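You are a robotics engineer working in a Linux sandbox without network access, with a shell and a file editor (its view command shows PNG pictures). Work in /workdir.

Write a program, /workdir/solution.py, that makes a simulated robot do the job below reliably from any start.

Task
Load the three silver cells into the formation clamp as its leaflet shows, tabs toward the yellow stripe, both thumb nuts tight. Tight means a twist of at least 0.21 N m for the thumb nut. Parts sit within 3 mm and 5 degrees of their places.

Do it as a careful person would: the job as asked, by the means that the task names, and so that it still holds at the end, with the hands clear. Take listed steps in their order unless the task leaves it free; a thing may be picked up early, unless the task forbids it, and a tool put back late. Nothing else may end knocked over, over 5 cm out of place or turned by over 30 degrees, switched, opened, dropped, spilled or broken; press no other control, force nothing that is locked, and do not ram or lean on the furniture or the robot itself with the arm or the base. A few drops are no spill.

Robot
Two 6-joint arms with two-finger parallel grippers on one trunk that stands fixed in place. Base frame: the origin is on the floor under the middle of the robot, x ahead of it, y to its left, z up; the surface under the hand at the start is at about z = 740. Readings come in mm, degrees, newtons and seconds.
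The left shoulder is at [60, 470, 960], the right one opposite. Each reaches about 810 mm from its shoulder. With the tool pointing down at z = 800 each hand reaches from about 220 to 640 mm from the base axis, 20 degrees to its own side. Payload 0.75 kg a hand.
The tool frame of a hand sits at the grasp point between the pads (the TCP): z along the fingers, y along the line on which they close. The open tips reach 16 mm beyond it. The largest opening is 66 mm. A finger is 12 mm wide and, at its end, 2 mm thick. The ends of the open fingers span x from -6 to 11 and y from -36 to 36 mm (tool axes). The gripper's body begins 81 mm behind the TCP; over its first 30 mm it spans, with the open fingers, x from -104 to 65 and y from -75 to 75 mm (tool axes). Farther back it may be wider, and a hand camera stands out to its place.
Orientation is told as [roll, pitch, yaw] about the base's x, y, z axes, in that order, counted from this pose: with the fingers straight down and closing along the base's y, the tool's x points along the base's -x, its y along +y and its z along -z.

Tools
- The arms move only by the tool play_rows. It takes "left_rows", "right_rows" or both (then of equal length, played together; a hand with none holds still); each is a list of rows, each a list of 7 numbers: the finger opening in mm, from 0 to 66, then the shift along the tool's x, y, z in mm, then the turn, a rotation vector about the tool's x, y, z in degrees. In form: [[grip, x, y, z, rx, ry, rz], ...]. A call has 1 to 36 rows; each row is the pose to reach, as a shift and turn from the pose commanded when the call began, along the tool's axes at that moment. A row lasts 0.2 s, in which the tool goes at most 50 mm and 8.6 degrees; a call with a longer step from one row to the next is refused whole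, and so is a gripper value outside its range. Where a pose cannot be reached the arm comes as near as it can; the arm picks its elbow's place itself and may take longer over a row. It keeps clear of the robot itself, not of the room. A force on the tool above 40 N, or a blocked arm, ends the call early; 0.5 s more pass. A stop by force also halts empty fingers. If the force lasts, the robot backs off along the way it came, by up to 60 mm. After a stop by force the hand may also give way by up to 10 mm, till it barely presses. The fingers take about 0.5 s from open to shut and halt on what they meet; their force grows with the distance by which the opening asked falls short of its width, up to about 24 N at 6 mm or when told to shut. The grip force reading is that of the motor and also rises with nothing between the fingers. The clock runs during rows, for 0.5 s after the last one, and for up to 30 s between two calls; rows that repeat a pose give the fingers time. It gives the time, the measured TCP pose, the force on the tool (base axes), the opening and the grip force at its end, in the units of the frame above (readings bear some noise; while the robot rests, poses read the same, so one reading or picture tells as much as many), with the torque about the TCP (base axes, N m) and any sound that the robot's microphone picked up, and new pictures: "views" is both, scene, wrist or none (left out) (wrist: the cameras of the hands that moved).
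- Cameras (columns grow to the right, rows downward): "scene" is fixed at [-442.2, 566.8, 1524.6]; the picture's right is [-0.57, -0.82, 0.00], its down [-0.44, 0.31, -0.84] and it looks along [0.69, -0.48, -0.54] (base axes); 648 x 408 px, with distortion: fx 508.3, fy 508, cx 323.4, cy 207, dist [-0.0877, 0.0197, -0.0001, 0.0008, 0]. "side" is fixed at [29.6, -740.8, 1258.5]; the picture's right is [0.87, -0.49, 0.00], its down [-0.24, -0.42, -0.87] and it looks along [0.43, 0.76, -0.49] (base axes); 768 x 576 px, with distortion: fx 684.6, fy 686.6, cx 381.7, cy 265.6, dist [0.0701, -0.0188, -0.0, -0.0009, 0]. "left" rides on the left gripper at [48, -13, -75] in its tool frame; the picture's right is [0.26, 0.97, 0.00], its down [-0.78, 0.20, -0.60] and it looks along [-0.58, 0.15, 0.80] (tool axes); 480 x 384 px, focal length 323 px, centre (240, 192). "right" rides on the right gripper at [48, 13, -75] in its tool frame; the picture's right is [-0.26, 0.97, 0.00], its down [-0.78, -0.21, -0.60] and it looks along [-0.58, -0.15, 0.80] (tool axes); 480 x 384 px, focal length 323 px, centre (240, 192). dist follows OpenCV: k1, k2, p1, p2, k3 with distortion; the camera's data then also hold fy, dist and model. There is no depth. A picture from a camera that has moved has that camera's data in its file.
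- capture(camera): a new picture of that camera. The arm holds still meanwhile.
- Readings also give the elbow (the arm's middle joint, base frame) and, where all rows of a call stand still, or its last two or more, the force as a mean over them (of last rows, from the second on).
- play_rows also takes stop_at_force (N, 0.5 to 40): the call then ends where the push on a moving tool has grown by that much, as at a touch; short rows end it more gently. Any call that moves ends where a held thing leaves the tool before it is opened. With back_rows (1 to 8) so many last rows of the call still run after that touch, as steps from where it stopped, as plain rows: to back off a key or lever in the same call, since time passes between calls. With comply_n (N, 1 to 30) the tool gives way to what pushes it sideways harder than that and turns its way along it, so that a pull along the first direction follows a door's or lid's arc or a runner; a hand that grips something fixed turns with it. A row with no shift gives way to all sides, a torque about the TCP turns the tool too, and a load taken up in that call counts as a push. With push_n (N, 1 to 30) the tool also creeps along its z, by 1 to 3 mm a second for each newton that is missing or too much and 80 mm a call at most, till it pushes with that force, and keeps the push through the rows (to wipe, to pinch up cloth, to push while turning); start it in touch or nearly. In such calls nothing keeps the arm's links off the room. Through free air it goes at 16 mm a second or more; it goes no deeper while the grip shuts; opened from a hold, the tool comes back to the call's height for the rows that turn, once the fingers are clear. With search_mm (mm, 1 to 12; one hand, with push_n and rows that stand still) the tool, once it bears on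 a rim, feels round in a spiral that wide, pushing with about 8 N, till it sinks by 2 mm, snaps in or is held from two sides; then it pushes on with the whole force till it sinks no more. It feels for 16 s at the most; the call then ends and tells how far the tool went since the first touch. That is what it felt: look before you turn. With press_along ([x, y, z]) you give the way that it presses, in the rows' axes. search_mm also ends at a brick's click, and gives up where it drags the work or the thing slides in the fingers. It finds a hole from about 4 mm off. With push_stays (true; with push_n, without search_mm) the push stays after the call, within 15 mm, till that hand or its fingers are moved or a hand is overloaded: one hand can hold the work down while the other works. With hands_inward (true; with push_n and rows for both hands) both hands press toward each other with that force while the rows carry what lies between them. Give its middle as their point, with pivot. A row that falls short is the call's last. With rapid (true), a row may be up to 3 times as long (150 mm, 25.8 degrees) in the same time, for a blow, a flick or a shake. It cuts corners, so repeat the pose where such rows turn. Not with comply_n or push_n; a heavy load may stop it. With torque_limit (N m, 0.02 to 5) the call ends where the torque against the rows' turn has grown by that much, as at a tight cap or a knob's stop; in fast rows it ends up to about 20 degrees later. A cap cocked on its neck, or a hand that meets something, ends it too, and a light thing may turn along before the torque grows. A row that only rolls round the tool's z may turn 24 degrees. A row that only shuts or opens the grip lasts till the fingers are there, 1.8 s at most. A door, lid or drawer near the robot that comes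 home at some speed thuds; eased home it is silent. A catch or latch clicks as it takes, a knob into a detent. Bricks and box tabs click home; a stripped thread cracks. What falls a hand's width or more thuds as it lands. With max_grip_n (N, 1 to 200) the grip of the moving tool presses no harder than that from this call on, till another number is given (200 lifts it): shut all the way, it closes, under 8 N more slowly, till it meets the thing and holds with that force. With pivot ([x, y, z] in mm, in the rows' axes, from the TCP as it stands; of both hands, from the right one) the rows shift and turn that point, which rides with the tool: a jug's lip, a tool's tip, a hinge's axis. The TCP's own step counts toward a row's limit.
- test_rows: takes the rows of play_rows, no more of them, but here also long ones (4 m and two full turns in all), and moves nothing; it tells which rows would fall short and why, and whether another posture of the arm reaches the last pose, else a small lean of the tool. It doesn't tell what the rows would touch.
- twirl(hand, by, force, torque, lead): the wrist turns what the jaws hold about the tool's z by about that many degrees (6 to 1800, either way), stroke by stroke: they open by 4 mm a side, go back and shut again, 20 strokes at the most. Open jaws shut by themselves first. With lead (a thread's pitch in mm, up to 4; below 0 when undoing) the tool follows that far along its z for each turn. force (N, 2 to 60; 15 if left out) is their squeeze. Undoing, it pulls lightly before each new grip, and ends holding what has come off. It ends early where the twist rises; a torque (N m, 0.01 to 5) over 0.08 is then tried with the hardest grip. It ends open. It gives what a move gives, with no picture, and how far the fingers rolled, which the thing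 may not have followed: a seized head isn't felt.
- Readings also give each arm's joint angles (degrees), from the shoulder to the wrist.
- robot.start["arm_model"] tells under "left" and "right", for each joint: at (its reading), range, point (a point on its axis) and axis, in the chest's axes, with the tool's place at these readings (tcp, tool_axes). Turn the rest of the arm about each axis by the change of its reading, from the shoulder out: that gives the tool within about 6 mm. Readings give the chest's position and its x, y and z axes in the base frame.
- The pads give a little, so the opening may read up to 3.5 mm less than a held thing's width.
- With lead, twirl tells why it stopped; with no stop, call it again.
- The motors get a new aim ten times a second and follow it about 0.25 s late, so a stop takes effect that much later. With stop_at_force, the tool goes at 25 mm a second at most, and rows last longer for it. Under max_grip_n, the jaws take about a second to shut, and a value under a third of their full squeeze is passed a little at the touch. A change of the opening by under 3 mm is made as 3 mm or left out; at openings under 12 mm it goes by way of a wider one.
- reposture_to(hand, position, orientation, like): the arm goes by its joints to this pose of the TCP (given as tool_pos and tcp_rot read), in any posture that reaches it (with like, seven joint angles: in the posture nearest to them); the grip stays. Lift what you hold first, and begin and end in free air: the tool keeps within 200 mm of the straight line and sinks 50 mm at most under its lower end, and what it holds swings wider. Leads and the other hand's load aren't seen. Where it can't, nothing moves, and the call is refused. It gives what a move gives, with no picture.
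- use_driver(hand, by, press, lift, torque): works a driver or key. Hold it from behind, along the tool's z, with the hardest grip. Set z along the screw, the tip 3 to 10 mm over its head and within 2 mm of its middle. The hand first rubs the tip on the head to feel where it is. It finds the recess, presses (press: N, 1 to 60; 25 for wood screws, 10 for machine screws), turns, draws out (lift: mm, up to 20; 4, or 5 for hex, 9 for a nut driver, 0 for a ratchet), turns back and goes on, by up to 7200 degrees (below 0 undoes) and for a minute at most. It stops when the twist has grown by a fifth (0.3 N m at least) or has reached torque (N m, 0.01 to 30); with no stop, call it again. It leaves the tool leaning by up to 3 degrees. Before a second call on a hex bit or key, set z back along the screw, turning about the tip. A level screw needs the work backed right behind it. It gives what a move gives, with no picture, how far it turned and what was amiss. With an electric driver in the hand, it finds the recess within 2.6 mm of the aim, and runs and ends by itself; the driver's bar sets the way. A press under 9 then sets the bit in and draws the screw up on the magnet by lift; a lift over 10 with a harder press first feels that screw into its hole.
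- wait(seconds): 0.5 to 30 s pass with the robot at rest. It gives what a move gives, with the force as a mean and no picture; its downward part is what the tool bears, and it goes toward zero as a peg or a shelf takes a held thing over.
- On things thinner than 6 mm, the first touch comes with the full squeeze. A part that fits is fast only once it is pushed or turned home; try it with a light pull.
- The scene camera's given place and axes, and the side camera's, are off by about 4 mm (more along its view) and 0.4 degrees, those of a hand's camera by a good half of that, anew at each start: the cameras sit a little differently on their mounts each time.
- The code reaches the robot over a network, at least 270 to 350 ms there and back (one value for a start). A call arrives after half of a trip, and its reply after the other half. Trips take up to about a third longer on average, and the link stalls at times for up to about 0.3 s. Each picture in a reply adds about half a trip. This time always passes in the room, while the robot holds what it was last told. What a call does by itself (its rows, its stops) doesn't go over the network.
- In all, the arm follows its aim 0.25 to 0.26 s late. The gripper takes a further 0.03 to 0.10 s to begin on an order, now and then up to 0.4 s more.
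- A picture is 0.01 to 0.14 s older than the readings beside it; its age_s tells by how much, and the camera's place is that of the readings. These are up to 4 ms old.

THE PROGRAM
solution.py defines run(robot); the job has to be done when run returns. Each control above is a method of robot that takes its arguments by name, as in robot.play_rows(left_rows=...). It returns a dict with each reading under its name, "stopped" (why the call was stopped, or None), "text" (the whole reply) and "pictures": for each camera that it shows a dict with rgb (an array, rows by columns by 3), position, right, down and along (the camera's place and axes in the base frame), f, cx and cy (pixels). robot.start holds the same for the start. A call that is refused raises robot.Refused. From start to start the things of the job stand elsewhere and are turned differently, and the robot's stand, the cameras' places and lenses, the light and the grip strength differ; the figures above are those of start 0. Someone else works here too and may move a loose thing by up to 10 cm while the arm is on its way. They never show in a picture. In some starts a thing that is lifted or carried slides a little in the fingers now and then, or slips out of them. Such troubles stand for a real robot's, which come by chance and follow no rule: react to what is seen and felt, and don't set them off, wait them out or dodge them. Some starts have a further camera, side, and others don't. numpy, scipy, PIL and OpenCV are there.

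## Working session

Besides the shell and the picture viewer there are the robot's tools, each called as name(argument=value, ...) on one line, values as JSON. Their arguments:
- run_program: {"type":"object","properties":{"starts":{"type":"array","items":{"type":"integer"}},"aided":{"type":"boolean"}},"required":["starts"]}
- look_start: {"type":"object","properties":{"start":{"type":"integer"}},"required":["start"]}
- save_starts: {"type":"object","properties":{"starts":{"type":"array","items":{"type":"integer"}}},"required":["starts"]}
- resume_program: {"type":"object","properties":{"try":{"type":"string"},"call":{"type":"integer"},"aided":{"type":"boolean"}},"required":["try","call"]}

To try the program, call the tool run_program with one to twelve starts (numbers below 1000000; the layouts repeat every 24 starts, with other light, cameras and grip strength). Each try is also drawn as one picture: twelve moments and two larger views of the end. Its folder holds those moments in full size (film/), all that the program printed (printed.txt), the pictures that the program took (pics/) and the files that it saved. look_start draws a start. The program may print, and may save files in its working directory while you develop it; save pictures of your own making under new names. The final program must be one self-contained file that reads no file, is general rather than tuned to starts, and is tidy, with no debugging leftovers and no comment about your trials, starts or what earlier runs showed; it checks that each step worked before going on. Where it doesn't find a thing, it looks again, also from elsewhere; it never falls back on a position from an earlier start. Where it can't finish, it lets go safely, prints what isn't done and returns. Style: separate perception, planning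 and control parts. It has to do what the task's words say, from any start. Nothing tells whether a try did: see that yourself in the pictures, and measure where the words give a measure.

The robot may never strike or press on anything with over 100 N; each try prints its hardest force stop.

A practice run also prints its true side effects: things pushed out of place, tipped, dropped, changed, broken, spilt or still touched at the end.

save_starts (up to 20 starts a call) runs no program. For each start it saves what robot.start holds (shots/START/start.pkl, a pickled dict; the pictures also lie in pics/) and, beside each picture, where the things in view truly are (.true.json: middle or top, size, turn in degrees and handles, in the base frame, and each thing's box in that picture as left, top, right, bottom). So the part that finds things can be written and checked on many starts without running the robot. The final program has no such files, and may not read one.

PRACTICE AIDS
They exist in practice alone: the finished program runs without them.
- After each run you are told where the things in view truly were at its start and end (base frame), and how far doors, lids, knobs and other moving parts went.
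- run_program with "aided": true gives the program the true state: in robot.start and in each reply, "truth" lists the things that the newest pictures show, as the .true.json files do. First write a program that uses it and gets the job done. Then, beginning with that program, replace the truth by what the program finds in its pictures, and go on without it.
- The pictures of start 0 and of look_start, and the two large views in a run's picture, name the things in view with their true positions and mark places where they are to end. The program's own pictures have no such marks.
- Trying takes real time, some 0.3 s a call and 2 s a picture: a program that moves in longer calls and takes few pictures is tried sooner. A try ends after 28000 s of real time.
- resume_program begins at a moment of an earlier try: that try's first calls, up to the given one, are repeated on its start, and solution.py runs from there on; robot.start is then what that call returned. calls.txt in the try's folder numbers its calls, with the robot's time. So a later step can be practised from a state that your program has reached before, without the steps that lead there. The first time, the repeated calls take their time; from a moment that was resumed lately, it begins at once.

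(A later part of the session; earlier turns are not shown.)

```bash
cd /workdir && cat src/j_skills.py
```

```text
# ======================================================================
# Control: handling the parts
# ======================================================================

UNSURE = information((3, 3, 0.6), (0.8, 0.8, 3))
UNSURE_TIPPED = information((3, 3, 2), (7, 7, 7))
ON_POSTS = information((1, 1, 3), (2.5, 2.5, 0.7))
IN_POCKET = information((2, 2, 1), (2, 2, 2))
ON_THREAD = information((1, 1, 1), (0.3, 0.3, 1))
TIPS = pose(PINCH)


def bore_height(part):
    """The height of the lower mouth of a part's higher bore."""
    return part.pose[2, 3] + KINDS[part.kind].span * abs(part.pose[2, 1])


def on_posts(part, place):
    """Whether a part has its bores round the posts, the same way round as at its place."""
    offset = np.linalg.norm((part.pose - place)[:2, 3])
    return part.kind != "cell" and offset < 4 and bore_height(part) < POST_TOP - 1.7


class Handler(Lookout):
    """Picks parts up and puts them down."""

    def sight(self, arm, part):
        """Looks afresh at a part that is about to be picked."""
        part.firmness = UNSURE if tilt_of(part.pose) < 3 else UNSURE_TIPPED
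        view = self.look(arm)
        if part in self.scene.parts and (part.agreement < 0.45 or part.matched < 12):
            self.scene.forget([part])
            self.scene.discover([view])
        if part not in self.scene.parts:
            raise Setback(f"the {part.kind} is not where it was")

    def close_on(self, arm, kind, width):
        arm.relax()
        arm.set_grip(0, KINDS[kind].squeeze, rows=4)
        if not -5 < arm.opening - width < 3:
            raise Setback(f"the fingers closed to {arm.opening:.0f} mm on the {kind}")

    def take(self, move):
        """Closes the fingers on a part; tells the way in which to lift it."""
        arm, part, spec, grip = move.grasp.arm, move.part, KINDS[move.part.kind], move.grasp.grip
        part.pose = move.source
        closing = (part.pose @ move.approach)[:3, 1]
        upward = unit(UP - closing * closing[2])

        def hand(height):
            return pose(height * upward) @ part.pose @ move.approach

        arm.grip, hover = move.opening, spec.height - grip.point[2] + spec.depth + 7
        self.travel(arm, hand(45))
        self.sight(arm, part)
        arm.glide(hand(hover))
        self.sight(arm, part)
        arm.align(TIPS, hand(hover) @ TIPS, 30, 1.5)
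        arm.glide(hand(4), 6)
        if arm.sink(TIPS, hand(0) @ TIPS) > 3:
            raise Setback(f"the fingers did not get down beside the {part.kind}")
        self.close_on(arm, part.kind, grip.width)
        arm.held, arm.hold, arm.slipped = part, pinched(inverse(arm.tool) @ part.pose, move.grasp), False
        return upward

    def watch(self, arm):
        """Looks with a part in the hand, and checks that it is still there."""
        if arm.opening < min(grip.width for grip in KINDS[arm.held.kind].grips) - 8:
            arm.slipped = True
            raise Setback(f"the {arm.held.kind} slipped out of the fingers")
        self.look(arm)

    def bring(self, arm, frame):
        """Carries the part in the hand to a pose over the clamp, and checks that the clamp is there."""
        self.travel(arm, frame @ inverse(arm.hold))
        self.watch(arm)
        if self.scene.clamp_lost:
            raise Setback("the clamp is not where it was")

    def release(self, move, height=30):
        """Lets go of a part that bears on something, and rises from it."""
        arm = move.grasp.arm
        arm.relax()
        arm.held = None
        arm.set_grip(move.grasp.grip.width + 2 * FINGER_GAP, rows=3)
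        arm.rise(height)

    def put(self, move, spot):
        """Sets the part in the hand down on the kit board."""
        arm, part = move.grasp.arm, move.part
        tool = spot @ move.grasp.tool

        def hand(height):
            lowest = apply(tool @ arm.hold, SKINS[part.kind])[:, 2].min()
            return raised(tool, height - lowest)

        self.travel(arm, hand(20))
        self.watch(arm)
        arm.glide(hand(4), 8)
        arm.sink(TIPS, raised(tool, -2) @ TIPS)
        resting = pose(part.pose[:3, 3] * (1, 1, 0), swing(part.pose[:3, 2], UP) @ part.pose[:3, :3])
        self.release(move, 45)
        part.pose = resting
        self.sight(arm, part)

    def enter(self, arm, over):
        """Gets the part in the hand onto the tips of the posts."""
        part = arm.held
        self.bring(arm, over(POST_TOP + 20))
        for _ in range(6):
            arm.glide(over(POST_TOP + 7) @ inverse(arm.hold))
            self.watch(arm)
            arm.align(arm.hold, over(POST_TOP + 5), KINDS[part.kind].span, 1.2)
            arm.feel(arm.hold, over(THREAD_START - (1 if part.kind == "nut" else 2)), 2.2)
            self.watch(arm)
            if KINDS[part.kind].round and part.pose[2, 3] > THREAD_START + 0.5:
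                arm.seek(3.5)
                self.watch(arm)
            if on_posts(part, over(0)):
                return
            arm.rise(POST_TOP + 16 - part.pose[2, 3], free=False)
            self.watch(arm)
        raise Setback(f"the {part.kind} did not go onto the posts")

    def lower(self, arm, over, level):
        """Works the part in the hand down the posts in stages, easing it up where it catches."""
        part, catches = arm.held, 0
        while bore_height(part) > level + 2 and catches < 6:
            height = part.pose[2, 3]
            if height > STUB_FOOT:
                arm.align(arm.hold, over(height), KINDS[part.kind].span, 0.8, tries=2, pressing=True)
            goal = max(level - 3, STUB_FOOT - 8 if height > STUB_FOOT - 2 else height - 22)
            arm.feel(arm.hold, over(goal), 0.8 + 0.2 * catches, 20)
            self.watch(arm)
            if bore_height(part) > max(level + 2, goal + 5.5):
                catches += 1
                arm.glide(over(bore_height(part) + 5) @ inverse(arm.hold), 8, free=False)
                self.watch(arm)

    def thread(self, move, over, level):
        """Lowers the part in the hand down the posts, and checks where it rests."""
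        arm, part = move.grasp.arm, move.part
        self.lower(arm, over, level)
        let_go = part.pose
        self.release(move)
        for guess in (over(level), let_go):
            part.pose, part.firmness = guess, ON_POSTS
            self.scene.observe(arm, arm.picture())
            if part.agreement > 0.5:
                break
        if not on_posts(part, over(level)) or bore_height(part) > level + 3:
            raise Setback(f"the {part.kind} is not down on the stack")

    def seat(self, move, place):
        """Lowers the cell in the hand into its carrier's pocket, and checks where it rests."""
        arm, part, spec = move.grasp.arm, move.part, KINDS[move.part.kind]
        self.bring(arm, raised(place(), 35))
        arm.glide(raised(place(), 10) @ inverse(arm.hold))
        for _ in range(2):
            self.watch(arm)
            arm.align(arm.hold, raised(place(), 7), spec.span, 1.2)
        arm.feel(arm.hold, raised(place(), -3), 2.0)
        self.watch(arm)
        self.release(move)
        part.firmness = IN_POCKET
        self.look(arm)
        step = difference(part.pose, place())
        if part.agreement < 0.4 or np.abs(step[:2]).max() > 2.2 or np.degrees(np.abs(step[3:]).max()) > 2.5:
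            raise Setback("the cell does not lie in its pocket")

    def withdraw(self, arm, opening):
        """Opens the fingers and rises."""
        arm.relax()
        arm.held = None
        arm.set_grip(opening)
        arm.rise(45)

    def recover(self, move):
        """Brings the hand, empty, clear of everything after a setback."""
        arm, part = move.grasp.arm, move.part
        if arm.held is not None and not arm.slipped and not on_posts(part, move.destination):
            spot = Router(self.arms, self.scene, part, move.destination).spot_for(move.grasp)
            return self.put(move, move.source if spot is None else spot)
        if arm.held is not None and arm.slipped:
            self.scene.forget([part])
        self.withdraw(arm, move.opening)
        self.scene.discover([self.look(arm)])


# ======================================================================
# Control: the thumb nuts
# ======================================================================

TIGHT_TORQUE = 0.21
TORQUE_MARGIN = 0.02
STIFF_TORQUE = 0.16
SEATING_TORQUE = 0.13
SHORT_ARC = 15
HIGHEST_SEAT = 94.0
LOWEST_SEAT = 86.0
NUT_OPENING = 46.0
NUT_TIPS = 6.0


def counted_height(nut):
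    """Where a nut's turns so far have brought it, had there been no stop."""
    return THREAD_START - PITCH * nut.wound / 360


class Fitter(Handler):
    """Starts, runs down and tightens thumb nuts, stroke by stroke."""

    def find_on_post(self, arm, nut):
        """Looks for a nut where it should be on its post."""
        posts = apply(self.scene.base.pose, [(0, y, 0) for y in POSTS_Y]) * (1, 1, 0)
        post = posts[np.linalg.norm(posts - nut.pose[:3, 3], axis=1).argmin()]
        nut.pose, nut.firmness = pose(post + max(counted_height(nut), STUB_FOOT) * UP), ON_THREAD
        self.look(arm)
        if nut.agreement < 0.4:
            raise Setback("a nut is not on its post")

    def start_nut(self, move, over):
        """Turns the nut in the hand onto its thread, which then has to bear a light pull."""
        arm, nut = move.grasp.arm, move.part
        for _ in range(4):
            self.enter(arm, over)
            nut.wound, _ = arm.screw(nut.pose[:3, 3], FIRST_STROKE, 15, torque_limit=0.25)
            height = nut.pose[2, 3]
            arm.rise(4, free=False)
            if nut.pose[2, 3] - height < 1.2:
                self.release(move)
                return self.find_on_post(arm, nut)
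            arm.rise(14, free=False)
        raise Setback("the nut did not take its thread")

    def swing_back(self, arm, nut, degrees):
        upright = angle_between(arm.tool[:3, 2], -UP) < 8
        arm.follow(arm.circling(nut.pose[:3, 3], degrees, 0), 80 if upright else 55, rapid=True)

    def stroke(self, arm, nut, tool, arc):
        """Grips a nut, turns it, lets go and swings back; tells the twist read, and if it rose suddenly.

        A short stroke goes through even if the pads slip; a long one ends where the nut seats.
        """
        self.find_on_post(arm, nut)
        arm.align(TIPS, pose(nut.pose[:3, 3] + NUT_TIPS * UP, tool[:3, :3]), 0, 1.3)
        self.close_on(arm, "nut", 30)
        wary = arc > SHORT_ARC and counted_height(nut) - PITCH * arc / 360 < HIGHEST_SEAT
        options = {"torque_limit": SEATING_TORQUE} if wary else {}
        turned, resisted = arm.screw(nut.pose[:3, 3], arc, 38 if arc > SHORT_ARC else 10, **options)
        twist, nut.wound = arm.twist, nut.wound + turned
        arm.relax()
        arm.set_grip(NUT_OPENING)
        self.swing_back(arm, nut, turned)
        return twist, resisted

    def run_down(self, arm, tool, longest, nut, until):
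        """Winds a nut down to a height at most; tells if it bore the tightening twist twice."""
        arm.grip = NUT_OPENING
        self.travel(arm, raised(tool, 25))
        idle, twists, short_strokes = arm.idle_twist(), [], 0
        self.look(arm)
        arm.glide(tool)
        arc = longest if counted_height(nut) > HIGHEST_SEAT else SHORT_ARC
        while counted_height(nut) > until and short_strokes < 16:
            short_strokes += arc == SHORT_ARC
            twist, resisted = self.stroke(arm, nut, tool, arc)
            twists.append(twist - idle)
            if np.sum(np.array(twists[-4:]) > TIGHT_TORQUE + TORQUE_MARGIN) >= 2:
                return True
            arc = SHORT_ARC if resisted or twists[-1] > STIFF_TORQUE else min(2 * arc, longest)
        return False

    def wind(self, nut, until=LOWEST_SEAT):
        """Runs a nut down with the arm that can do it best; tells if it is tight."""
        for _ in range(4):
            found = stroke_for(self.arms, nut.pose[:3, 3] + NUT_TIPS * UP)
            if found is None:
                break
            arm = found[0]
            try:
                tight = self.run_down(*found, nut, until)
                arm.rise(35)
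                return tight
            except Setback as setback:
                print(f"{setback}; trying again")
                self.withdraw(arm, NUT_OPENING)
                self.find_clamp()
        raise Setback("a nut could not be turned")


# ======================================================================
# Control: the job
# ======================================================================

# The leaflet's steps: the part, and its y and height on the clamp's base.
STEPS = [("carrier", 0, 15), ("cell", 0, 23), ("carrier", 0, 27), ("cell", 0, 35), ("carrier", 0, 39),
         ("cell", 0, 47), ("plate", 0, 51.5), ("spring", 70, 59.5), ("spring", -70, 59.5), ("bar", 0, 84.5),
         ("nut", 70, THREAD_START), ("nut", -70, THREAD_START)]
BAR_TOP = 93.0


class Worker(Fitter):
    """Carries out the leaflet's steps."""

    def plan(self, kind, goal, failed):
        """The best first move for a part of a kind; one that lies on the clamp comes first."""
        for _ in range(3):
            if self.scene.missing(kind):
                self.search()
            parts = [part for part in self.scene.parts if part.kind == kind and not part.placed]
            astray = [part for part in parts if gap(part.pose, goal)[0] < 90 and part.pose[2, 3] > BASE_TOP - 3]
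            moves = [Router(self.arms, self.scene, part, goal, failed).first_move() for part in astray or parts]
            if any(moves):
                return min(filter(None, moves), key=lambda move: move.cost)
            self.scene.forget(parts)
        raise Setback(f"no {kind} was found within reach")

    def carry_out(self, move, place):
        arm, part = move.grasp.arm, move.part
        turned, level = inverse(place()) @ move.destination, place()[2, 3]

        def over(height):
            return raised(place(), height - level) @ turned

        threaded = move.final and on_posts(part, place()) and gap(move.source, move.destination)[1] < 30
        upward = self.take(move)
        if not threaded:
            arm.rise(28, upward)
        self.watch(arm)
        if not move.final:
            return self.put(move, move.destination)
        if part.kind == "cell":
            self.seat(move, place)
        elif part.kind == "nut":
            self.start_nut(move, over)
        else:
            if not threaded:
                self.enter(arm, over)
            self.thread(move, over, level)
        part.placed = True

    def attempt(self, move, place):
        """Carries out a move, and leaves the hand empty however it goes; tells if it went well."""
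        try:
            self.carry_out(move, place)
            return True
        except Setback as setback:
            print(f"{setback}; trying again")
        for _ in range(3):
            try:
                self.recover(move)
                return False
            except Setback as setback:
                print(f"{setback}; backing off")
        raise Setback(f"the {move.grasp.arm.side} hand could not be got clear")

    def do_step(self, kind, y, z):
        carriers = [part for part in self.scene.parts if part.kind == "carrier" and part.placed]

        def place():
            under = max(carriers, key=lambda part: part.pose[2, 3]) if kind == "cell" else self.scene.base
            return flat_pose(*apply(under.pose, (0, y, 0))[:2], z, yaw_of(under.pose))

        failed = []
        for _ in range(12):
            if self.clamp_doubted:
                self.find_clamp()
            move = self.plan(kind, place(), failed)
            if not self.attempt(move, place):
                failed.append(move.grasp)
            if move.part.placed:
                return move.part
        raise Setback(f"the {kind} could not be put in place")

    def do_nuts(self):
        """The nuts go down by turns, so that the bar stays level, till neither turns any farther."""
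        first = self.do_step(*STEPS[-2])
        self.wind(first, BAR_TOP)
        second, firm = self.do_step(*STEPS[-1]), 0
        for nut in 4 * [second, first]:
            wound = nut.wound
            firm = firm + 1 if self.wind(nut) and nut.wound - wound < 120 else 0
            if firm == 2:
                return
        raise Setback("the nuts were not felt to stay tight")

    def work(self):
        self.survey()
        for step in STEPS[:-2]:
            self.do_step(*step)
        self.do_nuts()

    def clear_hands(self):
        for arm in self.arms:
            try:
                if arm.held is not None:
                    self.withdraw(arm, arm.opening + 2 * FINGER_GAP)
                self.park(arm)
            except Setback as setback:
                print(setback)


def run(robot):
    worker = Worker(robot)
    try:
        worker.work()
        print("Done: the three cells are loaded and both thumb nuts are tight.")
    except Exception as trouble:
        placed = sum(part.placed for part in worker.scene.parts)
        left = [f"the {kind}" for kind, _, _ in STEPS[placed:]] + ["tightening the nuts"]
        print(f"Stopped: {trouble}. Not done: {', '.join(left)}.")
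    worker.clear_hands()
```

```bash
cd /workdir && cat dev/devlog.py dev/lg.sh dev/ck.py dev/shadow.py dev/edit.py dev/ov.py dev/body.py dev/exp18.py; ls runs | tail -20
```

```text
import pickle as _pickle, time as _time, traceback as _tb
_OUT=open('log.txt','w',buffering=1)
def dlog(*a):
    print('[%d/%d t%d]'%(len(ROBOT.log)-1,ROBOT.npic,ROBOT.log[-1][2].get('time_s',0)),*a,file=_OUT)
def fp(T):
    return '(%.1f %.1f %.1f y%.1f t%.1f)'%(*T[:3,3],yaw_of(T),tilt_of(T))
def overlay(view,things,k=2):
    im=cv2.resize(np.ascontiguousarray(view.rgb[:,:,::-1].astype(np.uint8)),None,fx=k,fy=k,interpolation=cv2.INTER_CUBIC)
    eye=view.camera[:3,3]
    for t in things:
        for s in t.solids:
            l,_,_=s.visible_edges(apply(inverse(t.pose),eye)); X=apply(t.pose,l)
            if not len(X): continue
            ok=~hidden(X,eye,things,t)&view.shows(view.project(X))&(apply(inverse(view.camera),X)[:,2]>20)
            for p in view.project(X[ok]): cv2.circle(im,(int((p[0]+.5)*k),int((p[1]+.5)*k)),1,(0,0,255),-1)
        e=t.expected; m=match_edges(view,t,things,2.5); t.expected=e
        if len(m):
            r,b,_=edge_equations(view,t,m); ok=np.abs(r)<1.25*np.hypot(1,MODEL_ERROR*np.linalg.norm(b[:,:3],axis=1))
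            for p in view.project(apply(t.pose,m[ok,:3])): cv2.circle(im,(int((p[0]+.5)*k),int((p[1]+.5)*k)),1,(0,255,0),-1)
    return im
class _Logged:
    def __init__(s,r): s._r=r; s.start=r.start; s.Refused=r.Refused; s.log=[('start',{},s._pack(r.start))]; s.npic=0
    def _pack(s,d):
        d=dict(d); d['pictures']={c:{**p,'rgb':None} for c,p in d.get('pictures',{}).items() if c in('left','right')}; return d
    def __getattr__(s,n):
        def call(**kw):
            try: res=getattr(s._r,n)(**kw)
            except s.Refused as e: s.log.append((n,kw,{'refused':str(e)})); raise
            s.log.append((n,kw,s._pack(res))); s.npic+=n=='capture'
            if res.get('stopped'): dlog('STOPPED',n,res['stopped'])
            ex=[l for l in res.get('text','').split('\n') if not l.startswith(('time_s','left_','right_','chest','left joints','right joints')) and n!='capture']
            if ex: dlog('TEXT',n,' | '.join(ex)[:600])
            return res
        return call
if 'Worker' in globals():
    _observe=Scene.observe
    def _obs(self,arm,picture,*a,**k):
        pred=arm.calibration.true_tool(arm.reading); v=_observe(self,arm,picture,*a,**k); d=difference(arm.tool,pred)
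        dlog('look',arm.side[0],'(%.0f %.0f %.0f)'%tuple(apply(arm.tool,PINCH)),'corr %.1f %.1f %.1f'%tuple(d[:3]),' '.join('%s %d/%d'%(t.kind[:3],t.matched,t.expected) for t in self.things if t.expected>15),'|',' '.join(t.kind[:3]+fp(t.pose) for t in self.things[1:] if (t is arm.held or t.placed or t is self.base) and t.matched>25))
        if SAVE: cv2.imwrite('ov_%03d.jpg'%ROBOT.npic,overlay(self.view(arm,picture,v.camera),self.things),[cv2.IMWRITE_JPEG_QUALITY,85])
        return v
    Scene.observe=_obs
    _discover=Scene.discover
    def _disc(self,*a,**k):
        old=list(self.parts); t=_time.process_time(); r=_discover(self,*a,**k)
        dlog('discover %.1fs'%(_time.process_time()-t),' '.join('%s%s %d/%d'%(p.kind,fp(p.pose),p.matched,p.expected) for p in self.parts if p not in old)); return r
    Scene.discover=_disc
    def _wrap(cls,name,fmt):
        f=getattr(cls,name)
        def g(self,*a,**k):
            n=len(ROBOT.log); r=f(self,*a,**k); dlog(name,fmt(self,r,*a,**k),'(%d calls)'%(len(ROBOT.log)-n)); return r
        setattr(cls,name,g)
    def _err(arm,frame,target):
        d=-difference(target,arm.tool@frame); return '%s %s'%(d[:3].round(1).tolist(),np.degrees(d[3:]).round(1).tolist())
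    _wrap(Arm,'align',lambda s,r,fr,t,*a,**k:'%s %s'%(r,_err(s,fr,t)))
    _wrap(Arm,'sink',lambda s,r,fr,t,*a,**k:'%s z=%.1f F=%s'%(_err(s,fr,t),(s.tool@fr)[2,3],s.reply[s.side+'_wrist_force']))
    _wrap(Arm,'feel',lambda s,r,fr,t,*a,**k:'%s z=%.1f F=%s'%(_err(s,fr,t),(s.tool@fr)[2,3],s.reply[s.side+'_wrist_force']))
    _wrap(Arm,'glide',lambda s,r,g,*a,**k:_err(s,TIPS,g@TIPS))
    _wrap(Worker,'recover',lambda s,r,*a:'!!! recovered')
    _wrap(Arm,'screw',lambda s,r,c,*a,**k:'%s%s -> %.0f %s tips %s tw=%.2f open %.1f'%(a,list(k.values()),*r,((s.tool@TIPS)[:3,3]-c).round(1).tolist(),s.twist,s.opening))
    _wrap(Worker,'swing_back',lambda s,r,arm,nut,d:'%.0f h=%.1f tips %s'%(d,counted_height(nut),((arm.tool@TIPS)[:3,3]-nut.pose[:3,3]).round(1).tolist()))
    _wrap(Arm,'idle_twist',lambda s,r:'%.3f'%r)
    _wrap(Worker,'find_clamp',lambda s,r:'!!! '+fp(s.scene.base.pose))
    _work=Worker.work
    def _wk(self):
        try: _work(self)
        except Exception: dlog(_tb.format_exc()); raise
    Worker.work=_wk
    _sf=stroke_for
    def stroke_for(*a):
        r=_sf(*a); dlog('stroke_for',r and (r[0].side,fp(r[1]),r[2])); return r
    _wd=Worker.wind
    def _wind(self,*a): ckpt(self,'wind'); r=_wd(self,*a); dlog('=== wind',r); return r
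    Worker.wind=_wind
    _wrap(Arm,'set_grip',lambda s,r,*a,**k:'%s -> %.1f f=%.1f'%(a,s.opening,s.reply[s.side+'_grip_force']))
    _wrap(Worker,'plan',lambda s,m,*a,**k:'=== %s %s grip%s lean %.0f skew %.0f cost %.1f final %s %s -> %s'%(m.part.kind,m.grasp.arm.side,m.grasp.grip.point,angle_between(m.grasp.tool[:3,2],-UP),gap(m.approach,m.grasp.tool)[1],m.cost,m.final,fp(m.source),fp(m.destination)))
    _fh=Scene.follow_held
    def _held(self,arm,view):
        h=arm.hold; _fh(self,arm,view); d=difference(arm.hold,h); dlog('  held %d/%d change'%(arm.held.matched,arm.held.expected),d[:3].round(1).tolist(),np.degrees(d[3:]).round(1).tolist(),'open %.1f'%arm.opening)
    Scene.follow_held=_held
    _trim=Arm.trim
    def _tr(self,frame,step,*a,**k):
        b=self.tool@frame; r=_trim(self,frame,step,*a,**k); d=difference(self.tool@frame,b)
        print('[%d] trim'%(len(ROBOT.log)-1),step[:3].round(1).tolist(),np.degrees(step[3:]).round(1).tolist(),'got',d[:3].round(1).tolist(),np.degrees(d[3:]).round(1).tolist(),'at',fp(self.tool@frame),'lead',(self.command-self.joints).round(2).tolist(),self.reply[self.side+'_wrist_force'],file=_FINE); return r
    Arm.trim=_tr
    _FINE=open('fine.txt','w',buffering=1)
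    def ckpt(w,tag=''):
        import io
        class P(_pickle.Pickler):
            def persistent_id(s,o):
                if o is ROBOT: return 'robot'
                if isinstance(o,type) and globals().get(o.__name__) is o and o.__module__==Worker.__module__: return o.__name__
        g=w.scene.ground; w.scene.ground=g.astype(np.float16); b=io.BytesIO(); P(b).dump(w); w.scene.ground=g
        import zlib; n=len(ROBOT.log)-1+OFFSET; open('ck_%04d.bin'%n,'wb').write(zlib.compress(b.getvalue())); dlog('CKPT',n,tag)
    def restore(path):
        import io,zlib
        global OFFSET
        class U(_pickle.Unpickler):
            def persistent_load(s,p): return ROBOT if p=='robot' else globals()[p]
        w=U(io.BytesIO(zlib.decompress(open(path,'rb').read()))).load(); w.scene.ground=w.scene.ground.astype(np.float32); OFFSET=int(path[-8:-4]); globals()['W']=w; return w
    _ds=Worker.do_step
    def _step(self,*a): ckpt(self,a); return _ds(self,*a)
    Worker.do_step=_step
OFFSET=0
def _init(self,*a): Exception.__init__(self,*a); dlog('!!! SETBACK',*a)
Setback.__init__=_init
SAVE=True
_run=run
def run(robot):
    r=_Logged(robot); globals()['ROBOT']=r
    try: _run(r)
    except Exception: dlog(_tb.format_exc()); raise
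    finally:
        if type(robot).__name__!='Replay': _pickle.dump(r.log,open('calls.pkl','wb'))
        print('cpu %.0f'%_time.process_time())
#!/bin/bash
# lg.sh run from to [width]: log lines between two call numbers
awk -v a=$2 -v b=$3 '{split(substr($1,2),x,"/"); if (x[1]+0>=a && x[1]+0<=b) print}' /workdir/runs/$1/log.txt | grep -v -E "CKPT|TEXT" | sed -E 's/ t[0-9]+\]/]/; s/ \([0-9]+ calls\)//; s/, / /g' | cut -c1-${4:-200}
import sys,io,zlib,pickle,numpy as np,glob
sys.path.insert(0,'/workdir')
import solution as S
class Rob: Refused=RuntimeError
def load(path):
    class U(pickle.Unpickler):
        def persistent_load(s,p): return Rob() if p=='robot' else getattr(S,p)
    w=U(io.BytesIO(zlib.decompress(open(path,'rb').read()))).load(); w.scene.ground=w.scene.ground.astype(np.float32); return w
"""Feeds a run's logged replies to a restored worker (no decisions)."""
import sys,pickle,glob,io,zlib,numpy as np,cv2
sys.path.insert(0,'/workdir'); np.set_printoptions(suppress=True,linewidth=160,precision=2)
import solution as S
from solution import *
def fp(T): return '(%.1f %.1f %.1f y%.1f t%.1f)'%(*T[:3,3],yaw_of(T),tilt_of(T))
class Run:
    def __init__(s,run):
        s.dir='/workdir/runs/'+run; s.log=pickle.load(open(s.dir+'/calls.pkl','rb'))
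        s.pics=[p for p in sorted(glob.glob(s.dir+'/pics/*.png')+glob.glob(s.dir+'/pics/*.jpg')) if not p.split('/')[-1].startswith('000')]
        s.n={}; k=0
        for i,(n,kw,res) in enumerate(s.log):
            if n=='capture': s.n[i]=k; k+=1
        s.pics=s.pics[-k:]
    def picture(s,i):
        side=s.log[i][1]['camera']; p=dict(s.log[i][2]['pictures'][side]); p['rgb']=cv2.imread(s.pics[s.n[i]])[:,:,::-1].copy(); return side,p
    def restore(s,n):
        class U(pickle.Unpickler):
            def persistent_load(u,p): return None if p=='robot' else getattr(S,p)
        w=U(io.BytesIO(zlib.decompress(open(s.dir+'/ck_%04d.bin'%n,'rb').read()))).load(); w.scene.ground=w.scene.ground.astype(np.float32); return w
    def feed(s,w,a,b,after=None):
        for i in range(a+1,b+1):
            n,kw,res=s.log[i]
            if n=='capture':
                side,p=s.picture(i); arm=[x for x in w.arms if x.side==side][0]; v=w.scene.observe(arm,p)
                if after: after(i,arm,v)
            else:
                for arm in w.arms:
                    if arm.side+'_rows' in kw: arm.read(res)
def sub(f,a,b):
    f=f if '/' in f else '/workdir/src/'+f
    s=open(f).read(); assert s.count(a)==1,(f,s.count(a),a); open(f,'w').write(s.replace(a,b))
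def between(f,a,b,new):
    """replace from the start of a up to (not including) b (None: end of file)"""
    f=f if '/' in f else '/workdir/src/'+f
    s=open(f).read(); assert s.count(a)==1,(f,s.count(a),a); i=s.index(a); j=len(s) if b is None else s.index(b,i+1); open(f,'w').write(s[:i]+new+s[j:])
import sys,glob,cv2; sys.path.insert(0,'/workdir/dev')
from mont import mont
run,cols,k=sys.argv[1],int(sys.argv[2]),float(sys.argv[3]); ims=[]
for n in sys.argv[4:]:
    im=cv2.resize(cv2.imread('%s/ov_%03d.jpg'%(run,int(n))),None,fx=k,fy=k,interpolation=cv2.INTER_AREA); cv2.putText(im,n,(4,18),0,.6,(0,255,255),2); ims.append(im)
mont(ims,cols,'/workdir/pics/m.png')
import pickle,numpy as np,glob,re,sys
sys.path.insert(0,'/workdir')
import solution as S
rows=[]
for f in sorted(glob.glob('/workdir/runs/031_*/calls.pkl')):
    L=pickle.load(open(f,'rb')); K={s:S.Kinematics(L[0][2],s) for s in('left','right')}
    for i,(n,kw,r) in enumerate(L):
        if n!='play_rows' or 'text' not in r: continue
        s='right' if 'right_rows' in kw else 'left'
        T=S.tool_reading(r,s); j=K[s].joints(T); _,ax,pts=K[s].chain(j)
        P=S.apply(T,S.BODY_SKIN); p=P[P[:,0].argmin()]; q=S.apply(S.inverse(T),p)
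        rows.append((('body' in r['text']),f[-12:-10],i,s[0],p,q,pts[4],pts[2],j))
print('hits'); seen=set()
for h,st,i,s,p,q,w,e,j in rows:
    k=tuple(np.round(j/3))
    if h and k not in seen: seen.add(k); print(st,i,s,'hand',p.round().astype(int),'tool',q.round().astype(int),'wrist',w.round().astype(int),'elbow',e.round().astype(int),j.round().astype(int))
print('ok, nearest'); seen=set()
for h,st,i,s,p,q,w,e,j in sorted(rows,key=lambda r:min(r[4][0],r[6][0]-30))[:260]:
    k=tuple(np.round(j/12))
    if not h and k not in seen and len(seen)<22: seen.add(k); print(st,i,s,'hand',p.round().astype(int),'tool',q.round().astype(int),'wrist',w.round().astype(int),j.round().astype(int))
def run(robot):
    w=Worker(robot); arm=w.arms[0]
    for a in w.arms: w.go_uncalibrated(a,*PARKED)
    w.find_kit(arm)
    views=w.sweep_kit(arm)
    nut=Thing('nut',pose((-60,-70,130)))
    for lean in (0,14):
        for y0 in range(0,360,15):
            tool=hand_pose(nut.pose[:3,3]+6*UP,y0,lean)@pose(-PINCH)
            j=arm.calibration.joints_for(tool[None])[0]
            if -160<j[5]<-140: break
        arm.grip=NUT_OPENING
        w.travel(arm,tool); arm.align(TIPS,tool@TIPS,0,1.3)
        dlog('idle',w.idle_twist(arm,nut))
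        for arc in (240,120) if lean==0 else (120,):
            t,_=arm.screw(nut.pose[:3,3],arc,38); w.swing_back(arm,nut,t)
            arm.align(TIPS,tool@TIPS,0,1.3)
    arm.grip=FULL_OPENING
    w.scene.discover(views)
    w.scene.base.pose=flat_pose(-30,55,0,12)@w.scene.base.pose
    w.find_clamp()
023_start12
024_start12
025_start12
026_start12
027_start12
028_start12
029_start12
030_start12
031_start24
031_start25
031_start26
031_start27
031_start28
031_start29
031_start30
031_start31
031_start32
031_start33
031_start34
031_start35
```

```bash
cd /workdir && for s in 24 25 26 27 28 29 30 31 32 33 34 35; do echo "== $s"; grep -E "SETBACK" runs/031_start$s/log.txt | sed -E 's/ !!! SETBACK//' | cut -c1-110 | awk '{k=$0; sub(/^\[[^]]*\]/,"",k); if (k==p) {c++} else {if (c>0) printf " (+%d)\n",c; else if (NR>1) printf "\n"; printf "%s",$0; c=0}; p=k} END{if (c>0) printf " (+%d)",c; printf "\n"}' | head -24; done
```

```text
== 24
[226/80 t515] the right arm was stopped: stopped in row 6 (right hand): the force on the tool passed its limit
[287/97 t0] the spring is not where it was
[395/137 t0] the spring is not down on the stack (+2)
[833/252 t0] the nut is not where it was (+11)
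[1602/602 t0] the nut could not be put in place
== 25
[112/37 t0] the cell does not lie in its pocket
[322/103 t708] the fingers did not get down beside the plate
[382/123 t0] the spring is not down on the stack (+2)
[450/144 t0] a move was refused: row 6 steps farther than a row can; nothing moved
[474/152 t0] the spring is not down on the stack
[478/153 t0] a move was refused: row 5 steps farther than a row can; nothing moved
[494/157 t0] a move was refused: row 6 steps farther than a row can; nothing moved
[498/158 t0] a move was refused: row 5 steps farther than a row can; nothing moved
[505/161 t0] the spring is not where it was
[621/212 t1358] the spring slipped out of the fingers
[773/279 t0] no spring was found within reach
== 26
[356/115 t0] the spring is not down on the stack (+1)
[866/236 t1950] the right arm was stopped: stopped in row 26 (right hand): the torque grew by the amount asked
[978/253 t2176] the right arm was stopped: stopped in row 7 (right hand): the torque grew by the amount asked;
[1020/259 t2253] the right arm was stopped: stopped in row 3 (right hand): the torque grew by the amount asked (+9)
[1256/294 t2668] the right arm was stopped: stopped in row 7 (right hand): the torque grew by the amount asked
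[1319/303 t2778] the right arm was stopped: stopped in row 3 (right hand): the torque grew by the amount asked (+3)
[1532/334 t3163] the nuts were not felt to stay tight
== 27
[139/53 t329] the left arm was stopped: out of reach
[255/92 t0] the cell does not lie in its pocket
[292/105 t645] the fingers did not get down beside the plate
[325/113 t700] something slipped out of the right hand
[424/148 t916] the right arm was stopped: out of reach (+4)
[468/159 t997] the fingers did not get down beside the bar
[752/212 t0] the nut is not where it was
[928/245 t2003] the right arm was stopped: stopped in row 9 (right hand): the torque grew by the amount asked;
[1020/258 t2191] the left arm was stopped: stopped in row 3 (left hand): the torque grew by the amount asked;  (+4)
[1188/281 t2488] the right arm was stopped: stopped in row 3 (right hand): the torque grew by the amount asked (+12)
[1605/342 t3224] the left arm was stopped: stopped in row 3 (left hand): the torque grew by the amount asked;  (+1)
[1700/355 t3395] the right arm was stopped: stopped in row 3 (right hand): the torque grew by the amount asked (+7)
[1896/384 t3740] the left arm was stopped: stopped in row 3 (left hand): the torque grew by the amount asked;  (+1)
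[1934/389 t3807] the nuts were not felt to stay tight
== 28
[448/150 t0] the bar is not down on the stack (+1)
[847/223 t1879] the right arm was stopped: stopped in row 29 (right hand): the torque grew by the amount asked
[865/226 t1912] the right arm was stopped: stopped in row 3 (right hand): the torque grew by the amount asked; (+4)
[984/244 t2117] the right arm was stopped: stopped in row 5 (right hand): the torque grew by the amount asked;
[1057/255 t2268] the right arm was stopped: stopped in row 7 (right hand): the torque grew by the amount asked
[1099/261 t2345] the right arm was stopped: stopped in row 3 (right hand): the torque grew by the amount asked (+2)
[1144/268 t2423] the right arm was stopped: stopped in row 6 (right hand): the torque grew by the amount asked
[1170/272 t2469] the right arm was stopped: stopped in row 5 (right hand): the torque grew by the amount asked (+1)
[1444/312 t2965] the right arm was stopped: stopped in row 3 (right hand): the torque grew by the amount asked (+2)
[1484/318 t3032] the right arm was stopped: stopped in row 5 (right hand): the torque grew by the amount asked
[1498/320 t3055] the right arm was stopped: stopped in row 3 (right hand): the torque grew by the amount asked (+1)
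[1521/324 t3095] the right arm was stopped: stopped in row 5 (right hand): the torque grew by the amount asked
[1581/332 t3205] the nuts were not felt to stay tight
== 29
[340/127 t0] the spring is not where it was
[394/144 t0] the spring is not down on the stack
[398/145 t0] a move was refused: row 4 steps farther than a row can; nothing moved
[428/153 t993] the right arm was stopped: out of reach (+3)
[431/153 t997] the right hand could not be got clear
== 30
[658/191 t0] a nut is not on its post
[664/193 t0] the nut is not where it was
[865/283 t0] no nut was found within reach
== 31
[333/114 t0] the plate is not where it was
[429/143 t986] something slipped out of the right hand
[483/160 t0] the spring is not down on the stack (+2)
[872/247 t1911] something slipped out of the right hand
[982/266 t2203] the right arm was stopped: stopped in row 16 (right hand): the torque grew by the amount asked
[998/268 t2233] the right arm was stopped: stopped in row 5 (right hand): the torque grew by the amount asked;
[1078/280 t2399] the right arm was stopped: stopped in row 3 (right hand): the torque grew by the amount asked (+1)
== 32
[39/15 t114] the fingers did not get down beside the carrier (+1)
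[220/73 t503] the right arm was stopped: out of reach
[236/76 t540] something slipped out of the left hand
[302/97 t684] the right arm was stopped: out of reach
[315/100 t706] the fingers did not get down beside the plate (+1)
[416/130 t906] the fingers did not get down beside the spring
[447/141 t0] the spring is not down on the stack (+2)
[631/202 t0] the bar did not go onto the posts (+1)
[1254/391 t0] the nut is not where it was
[1424/466 t3204] the fingers did not get down beside the nut
[1425/466 t0] a move was refused: row 1 steps farther than a row can; nothing moved (+2)
[1427/466 t0] the right hand could not be got clear
[1428/466 t0] a move was refused: row 1 steps farther than a row can; nothing moved
== 33
[264/84 t0] the cell does not lie in its pocket
[366/122 t0] the spring is not down on the stack (+2)
[429/142 t0] a move was refused: row 5 steps farther than a row can; nothing moved
[460/153 t0] the spring is not down on the stack (+2)
[530/175 t0] a move was refused: row 5 steps farther than a row can; nothing moved
[538/178 t0] the spring is not where it was
[662/230 t0] the spring is not down on the stack
[668/232 t0] the spring is not where it was (+1)
[692/241 t0] the spring could not be put in place
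== 34
[119/46 t277] something slipped out of the left hand
[177/66 t0] the cell does not lie in its pocket
[211/77 t458] the left arm was stopped: out of reach
[333/117 t0] the spring is not down on the stack (+4)
[689/199 t1450] something slipped out of the right hand
[872/283 t0] no nut was found within reach
== 35
[159/57 t373] something slipped out of the left hand
[176/62 t412] the fingers closed to 41 mm on the carrier
[211/70 t488] the fingers closed to 0 mm on the carrier (+3)
[339/111 t0] the carrier is not down on the stack (+2)
[488/174 t1035] the right arm was stopped: out of reach
[572/205 t0] the spring is not down on the stack
[588/209 t0] a move was refused: row 5 steps farther than a row can; nothing moved
[1021/299 t2234] the right arm was stopped: stopped in row 34 (right hand): the torque grew by the amount aske
[1054/303 t2294] the right arm was stopped: stopped in row 3 (right hand): the torque grew by the amount asked (+5)
[1218/327 t2606] the left arm was stopped: stopped in row 7 (left hand): the torque grew by the amount asked; 
[1310/339 t2783] the left arm was stopped: stopped in row 3 (left hand): the torque grew by the amount asked; 
[1423/354 t2996] the left arm was stopped: stopped in row 2 (left hand): the torque grew by the amount asked; 
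[1580/376 t3291] the left arm was stopped: stopped in row 3 (left hand): the torque grew by the amount asked;  (+1)
[1646/385 t3408] the nuts were not felt to stay tight
```

```bash
cd /workdir && dev/lg.sh 031_start35 135 262 210
```

```text
[136/50]   held 64/87 change [0.1 0.0 -0.3] [-0.1 -0.4 -0.1] open 35.3
[136/50] look r (-2 -12 64) corr -0.0 0.4 0.0 bas 113/135 car 36/37 cel 64/87 pla 18/26 | bas(-0.5 0.0 -0.2 y-0.2 t0.1) car(-0.3 -0.4 27.6 y0.0 t0.1) cel(-2.3 0.4 67.8 y0.0 t0.4)
[137/50] glide [-1.1 0.2 -1.0] [-0.3 0.3 0.3]
[138/51]   held 83/87 change [-0.1 0.0 -0.0] [-0.1 0.4 -0.1] open 35.3
[138/51] look r (-2 -12 40) corr -0.1 0.2 -0.2 bas 82/102 car 66/67 cel 83/87 | bas(-0.5 0.1 -0.2 y-0.1 t0.0) car(-0.4 -0.5 27.6 y0.1 t0.2) cel(-1.5 -0.0 43.7 y0.3 t0.2)
[139/51] align True [-0.5 -0.6 -1.8] [0.1 0.1 -0.2]
[140/52]   held 83/87 change [-0.0 0.0 -0.1] [-0.0 0.3 0.1] open 35.3
[140/52] look r (-1 -13 37) corr 0.0 -0.0 -0.1 bas 80/101 car 66/67 cel 83/87 | bas(-0.6 0.1 -0.2 y-0.1 t0.0) car(-0.4 -0.6 27.6 y0.0 t0.3) cel(-0.8 -1.2 40.2 y-0.2 t0.4)
[140/52] align True [-0.4 -0.6 -1.8] [0.4 0.1 -0.2]
[141/52] feel [0.7 0.9 3.2] [1.0 -0.0 -0.0] z=35.2 F=[-6.8 -4.9 4.2]
[142/53]   held 80/86 change [-0.1 -0.2 0.3] [-0.2 -1.9 -0.3] open 35.3
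[142/53] look r (0 -11 31) corr -0.1 0.1 0.0 bas 72/90 car 66/68 cel 80/86 | bas(-0.7 0.0 -0.1 y-0.0 t0.0) car(-0.2 -0.5 27.5 y0.0 t0.3) cel(0.0 0.4 34.9 y0.2 t1.0)
[144/53] set_grip (50.0,) -> 50.4 f=0.0
[145/53] glide [-0.3 0.7 -2.9] [0.1 0.2 0.3]
[146/54] look r (-0 -11 56) corr 0.2 0.2 -0.1 bas 136/187 car 83/83 cel 100/111 pla 16/21 | bas(-0.5 -0.1 -0.1 y0.0 t0.1) car(-0.1 -0.5 27.6 y0.1 t0.4)
[146/54] plan === carrier left grip(-37 30 4.5) lean 20 skew 0 cost 5.4 final True (13.9 241.8 -0.0 y-1.6 t0.4) -> (-0.5 -0.1 39.0 y0.0 t0.0)
[150/55] look l (-26 273 40) corr -0.1 0.1 -0.2 boa 23/23 car 75/78 | 
[151/55] glide [0.2 1.8 -1.3] [0.3 0.2 0.0]
[152/56] look l (-20 274 15) corr 0.0 -0.1 -0.3 boa 16/16 car 84/86 | 
[153/56] align True [0.2 -0.1 -1.1] [0.5 0.6 0.0]
[154/56] glide [2.6 -1.2 1.1] [0.2 -0.4 -0.3]
[155/56] sink [0.2 0.2 -0.1] [-0.1 0.2 0.4] z=2.0 F=[0.6 -1.9 4.7]
[156/56] set_grip (0 200) -> 53.2 f=29.0
[157/56] glide [-2.0 1.1 -1.4] [0.2 0.4 0.2]
[158/57]   held 66/66 change [0.4 0.4 0.1] [-0.2 -0.2 0.6] open 53.2
[158/57] look l (-21 275 29) corr 0.0 0.0 0.0 car 66/66 | car(13.4 243.7 26.8 y-1.7 t0.2)
[159/57] STOPPED play_rows stopped in row 11 (left hand): the held thing left the tool; the commanded pose is now the measured one
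[159/57] !!! SETBACK something slipped out of the left hand
[160/57] set_grip (66.0,) -> 65.5 f=0.0
[161/57] glide [-0.7 2.3 -4.1] [0.5 0.1 0.2]
[162/58] look l (-34 105 160) corr 0.2 -0.5 0.1 boa 46/46 bas 194/281 car 73/74 car 35/35 cel 100/106 bar 64/73 | bas(-0.4 0.1 -0.1 y0.0 t0.1) car(-0.5 -0.5 27.6 y0.3 t0.3) car(0.1 0.0 15.8 y0.0 t0.8) cel(0.0 0
[162/58] discover 0.4s 
[162/58] recover !!! recovered
[164/59] look l (-64 113 137) corr 0.4 -0.7 0.4 boa 75/76 bas 198/286 car 58/64 car 37/56 cel 93/115 pla 136/206 nut 41/45 | bas(-0.2 -0.0 -0.1 y-0.1 t0.1) car(-0.8 -0.5 27.5 y0.4 t0.2) car(0.0 0.3 15.7 y0.1 t0
[166/60] look l (-16 149 138) corr 0.7 -0.3 0.1 boa 110/112 bas 305/475 car 92/99 car 41/45 cel 96/119 cel 105/110 pla 74/124 spr 62/66 spr 61/66 nut 86/93 | bas(-0.2 0.2 -0.1 y-0.1 t0.1) car(-0.5 -0.3 27.4 y0.
[166/60] discover 0.5s carrier(46.9 143.3 1.1 y22.2 t0.8) 180/333
[166/60] plan === carrier left grip(0 -12.0 4.5) lean 32 skew 0 cost 10.6 final True (46.9 143.3 1.1 y22.2 t0.8) -> (-0.4 0.1 39.0 y0.0 t0.0)
[169/61] look l (53 132 47) corr 1.1 0.4 -0.8 bas 53/67 car 26/32 car 140/191 | bas(-0.3 0.1 -0.1 y-0.1 t0.1) car(0.3 0.3 15.6 y-0.0 t0.6)
[170/61] glide [-1.2 0.7 -1.8] [0.2 0.0 -0.2]
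[171/62] look l (50 131 18) corr 0.1 -0.0 -0.0 bas 36/36 car 17/23 car 88/130 | bas(-0.4 0.0 -0.1 y-0.0 t0.1)
[171/62] align True [-0.9 0.6 -1.9] [0.1 0.4 -0.2]
[172/62] glide [1.1 -0.0 1.2] [-0.1 -0.2 -0.0]
[174/62] sink [-2.1 0.1 -2.0] [0.1 0.2 -0.5] z=4.3 F=[-7.8 5.2 4.2]
[176/62] set_grip (0 200) -> 40.6 f=28.6
[176/62] !!! SETBACK the fingers closed to 41 mm on the carrier
[178/62] set_grip (np.float64(47.0),) -> 46.5 f=0.0
[179/62] glide [-0.1 -0.3 -0.8] [0.0 0.3 0.4]
[180/63] look l (49 130 48) corr -0.3 -0.2 -0.0 bas 51/73 car 28/34 car 134/189 | bas(-0.8 -0.2 -0.2 y0.0 t0.2) car(-0.4 -0.2 15.6 y0.0 t0.6)
[180/63] discover 0.0s 
[180/63] recover !!! recovered
[180/63] plan === carrier left grip(0 -12.0 4.5) lean 8 skew 0 cost 11.0 final False (46.7 143.9 3.3 y23.3 t0.2) -> (-137.0 167.0 0.0 y90.0 t0.0)
[182/64] look l (51 131 50) corr -0.0 0.2 0.4 bas 50/52 car 17/22 car 92/151 | bas(-1.3 -0.3 -0.2 y-0.0 t0.2)
[183/64] glide [-2.0 0.8 -3.5] [0.4 0.3 -0.1]
[184/65] look l (50 134 15) corr 0.0 0.3 -0.0 bas 26/28 car 84/133 | bas(-1.5 -0.5 -0.2 y-0.1 t0.2)
[185/65] align True [0.3 0.7 -1.6] [0.1 0.4 0.1]
[186/65] glide [3.1 -1.4 3.4] [-0.4 -0.5 0.1]
[188/65] sink [-1.2 0.4 -1.8] [0.3 0.2 -0.1] z=3.1 F=[-1.0 0.8 3.1]
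[189/65] set_grip (0 200) -> 32.2 f=29.4
[190/65] glide [-0.9 0.6 -4.4] [0.2 0.3 0.1]
[191/66]   held 62/84 change [0.1 -0.1 -0.3] [-0.2 0.1 0.5] open 32.2
[191/66] look l (48 133 27) corr -0.9 -0.3 0.3 bas 25/25 car 15/19 car 62/84 | car(43.2 143.7 27.6 y22.9 t0.1)
[194/67]   held 67/85 change [-0.0 0.1 0.1] [-0.3 -0.1 -0.1] open 32.2
[194/67] look l (-123 165 22) corr 0.2 0.2 -0.2 car 67/85 | car(-134.9 164.6 22.7 y89.4 t0.9)
[195/67] glide [-0.2 -1.7 0.6] [-0.3 0.1 -0.1]
[197/67] sink [0.8 -0.6 2.7] [-0.1 -0.4 0.1] z=2.1 F=[-0.2 -1.0 13.2]
[199/67] set_grip (47.0,) -> 47.3 f=0.0
[200/67] glide [1.3 -1.0 4.0] [-0.4 -0.5 0.4]
[201/68] look l (-123 166 49) corr -0.3 -0.1 -1.2 car 94/153 | 
[201/68] plan === carrier right grip(-37 30 4.5) lean 20 skew 0 cost 5.5 final True (-136.1 166.4 1.3 y89.8 t0.3) -> (-1.5 -0.5 39.0 y-0.1 t0.0)
[204/69] look r (-165 128 38) corr 0.2 0.0 -0.4 boa 21/21 bar 77/87 car 79/123 | 
[205/69] glide [-0.3 1.2 -2.2] [-0.2 0.2 -0.3]
[206/70] look r (-166 131 17) corr 0.1 0.0 -0.0 boa 16/16 bar 53/63 car 72/115 | 
[208/70] align True [0.2 1.0 -2.3] [-0.5 0.1 -0.1]
[209/70] glide [-0.5 -1.0 0.4] [-0.4 0.4 0.2]
[210/70] sink [-0.6 -1.3 -2.5] [0.1 0.3 -0.1] z=2.8 F=[-4.7 -7.8 3.8]
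[211/70] set_grip (0 200) -> 0.0 f=22.5
[211/70] !!! SETBACK the fingers closed to 0 mm on the carrier
[212/70] set_grip (66.0,) -> 65.5 f=0.1
[213/70] glide [-0.5 -2.3 -7.0] [-0.6 0.2 0.0]
[214/71] look r (-174 128 41) corr 0.2 0.0 -0.0 boa 22/22 bar 39/49 car 75/117 | 
[214/71] discover 0.0s 
[214/71] recover !!! recovered
[214/71] plan === carrier right grip(-37 30 4.5) lean 28 skew 0 cost 7.3 final True (-135.4 165.6 2.7 y89.9 t0.4) -> (-1.5 -0.5 39.0 y-0.1 t0.0)
[216/72] look r (-166 129 47) corr -0.1 0.1 0.0 boa 18/18 bar 66/73 car 83/132 | 
[217/72] glide [0.5 -0.8 0.0] [0.1 0.0 -0.3]
[218/73] look r (-165 130 20) corr -0.1 0.1 0.1 bar 50/53 car 72/121 | 
[218/73] align True [0.3 -0.6 -0.1] [0.2 0.1 -0.2]
[219/73] glide [0.7 -0.2 0.8] [-0.0 -0.1 -0.2]
[220/73] sink [0.5 0.4 0.8] [0.1 -0.1 -0.2] z=7.3 F=[-3.6 -8.0 4.5]
[222/73] set_grip (0 200) -> 0.0 f=22.7
[222/73] !!! SETBACK the fingers closed to 0 mm on the carrier
[224/73] set_grip (66.0,) -> 65.5 f=0.2
[225/73] glide [0.3 0.7 1.5] [0.2 -0.2 0.2]
[226/74] look r (-166 133 54) corr 0.1 0.1 0.2 boa 18/19 bar 66/72 car 87/149 | 
[226/74] discover 0.0s 
[226/74] recover !!! recovered
[226/74] plan === carrier left grip(-37 30 4.5) lean 28 skew 0 cost 7.3 final True (-135.4 166.0 3.6 y89.9 t0.4) -> (-1.5 -0.5 39.0 y-0.1 t0.0)
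[229/75] look l (-166 132 45) corr 0.7 -0.0 0.0 boa 19/19 bar 28/37 car 102/164 | 
[230/75] glide [-1.2 1.2 -3.4] [0.5 0.1 0.3]
[231/76] look l (-166 132 17) corr 0.2 -0.0 0.0 boa 16/16 bar 18/27 car 48/94 | 
[233/76] align True [-0.6 1.3 -2.4] [1.4 0.5 0.1]
[234/76] glide [-1.3 -0.1 -0.6] [0.2 0.2 0.0]
[235/76] sink [-0.2 -0.4 0.9] [-0.3 0.1 -0.1] z=7.5 F=[5.0 -8.7 -0.7]
[237/76] set_grip (0 200) -> 0.0 f=21.0
[237/76] !!! SETBACK the fingers closed to 0 mm on the carrier
[238/76] set_grip (66.0,) -> 65.5 f=0.0
[239/76] glide [-0.1 0.7 -2.5] [0.3 0.1 -0.1]
[240/77] look l (-166 134 49) corr 0.3 0.1 -0.0 boa 19/19 bar 29/38 car 106/167 | 
[240/77] discover 0.0s 
[240/77] recover !!! recovered
[240/77] plan === carrier left grip(-37 30 4.5) lean 12 skew 0 cost 7.9 final True (-135.1 166.8 3.3 y89.7 t0.5) -> (-1.5 -0.5 39.0 y-0.1 t0.0)
[242/78] look l (-164 131 50) corr 0.2 -0.0 -0.4 boa 31/31 bas 34/57 bar 54/63 car 56/97 | bas(-0.1 -0.4 0.0 y-0.0 t0.2)
[243/78] glide [-0.4 -0.5 0.4] [0.1 -0.2 -0.0]
[244/79] look l (-166 130 19) corr -0.0 0.0 -0.0 boa 23/23 bar 36/45 car 43/84 | 
[244/79] align True [-0.4 -0.2 0.6] [-0.1 -0.3 0.0]
[245/79] glide [-0.0 -0.8 0.5] [0.1 -0.1 -0.1]
[247/79] sink [-0.2 0.1 -1.8] [-0.0 -0.0 0.0] z=2.7 F=[1.0 -1.6 2.2]
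[248/79] set_grip (0 200) -> 0.0 f=23.0
[248/79] !!! SETBACK the fingers closed to 0 mm on the carrier
[249/79] set_grip (66.0,) -> 65.8 f=0.0
[250/79] glide [-0.7 0.8 0.0] [0.0 0.3 0.3]
[251/80] look l (-167 134 47) corr 0.3 -0.2 -0.3 boa 28/28 bas 23/40 bar 49/58 car 67/108 | 
[251/80] discover 0.0s 
[251/80] recover !!! recovered
[251/80] plan === carrier left grip(0 -12.0 4.5) lean 0 skew 0 cost 7.6 final False (-135.2 166.9 2.7 y89.8 t0.1) -> (-151.0 153.0 0.0 y-45.0 t0.0)
[253/81] look l (-122 167 50) corr -0.1 0.0 -0.2 car 93/146 | 
[254/81] glide [1.0 -0.1 1.8] [-0.2 -0.1 -0.2]
[255/82] look l (-123 166 20) corr -0.0 0.0 0.0 car 86/137 | 
[255/82] align True [0.8 0.2 1.8] [-0.3 -0.0 -0.3]
[256/82] glide [0.2 0.8 0.0] [0.0 -0.1 0.2]
[257/82] sink [-1.4 2.3 -2.3] [0.4 0.2 0.1] z=1.7 F=[-3.7 4.4 3.1]
[259/82] set_grip (0 200) -> 32.2 f=29.5
[260/82] glide [-0.4 1.4 -2.0] [0.1 0.0 -0.1]
[261/83]   held 67/84 change [-0.3 0.1 0.0] [-0.3 -0.2 -0.3] open 32.2
[261/83] look l (-125 169 28) corr 0.0 0.0 0.0 car 67/84 | car(-136.3 169.3 28.9 y90.3 t0.2)
```

```bash
cd /workdir && python3 dev/ov.py runs/031_start35 3 0.5 59 60 61 68 69 81
```

```text
(no output)
```

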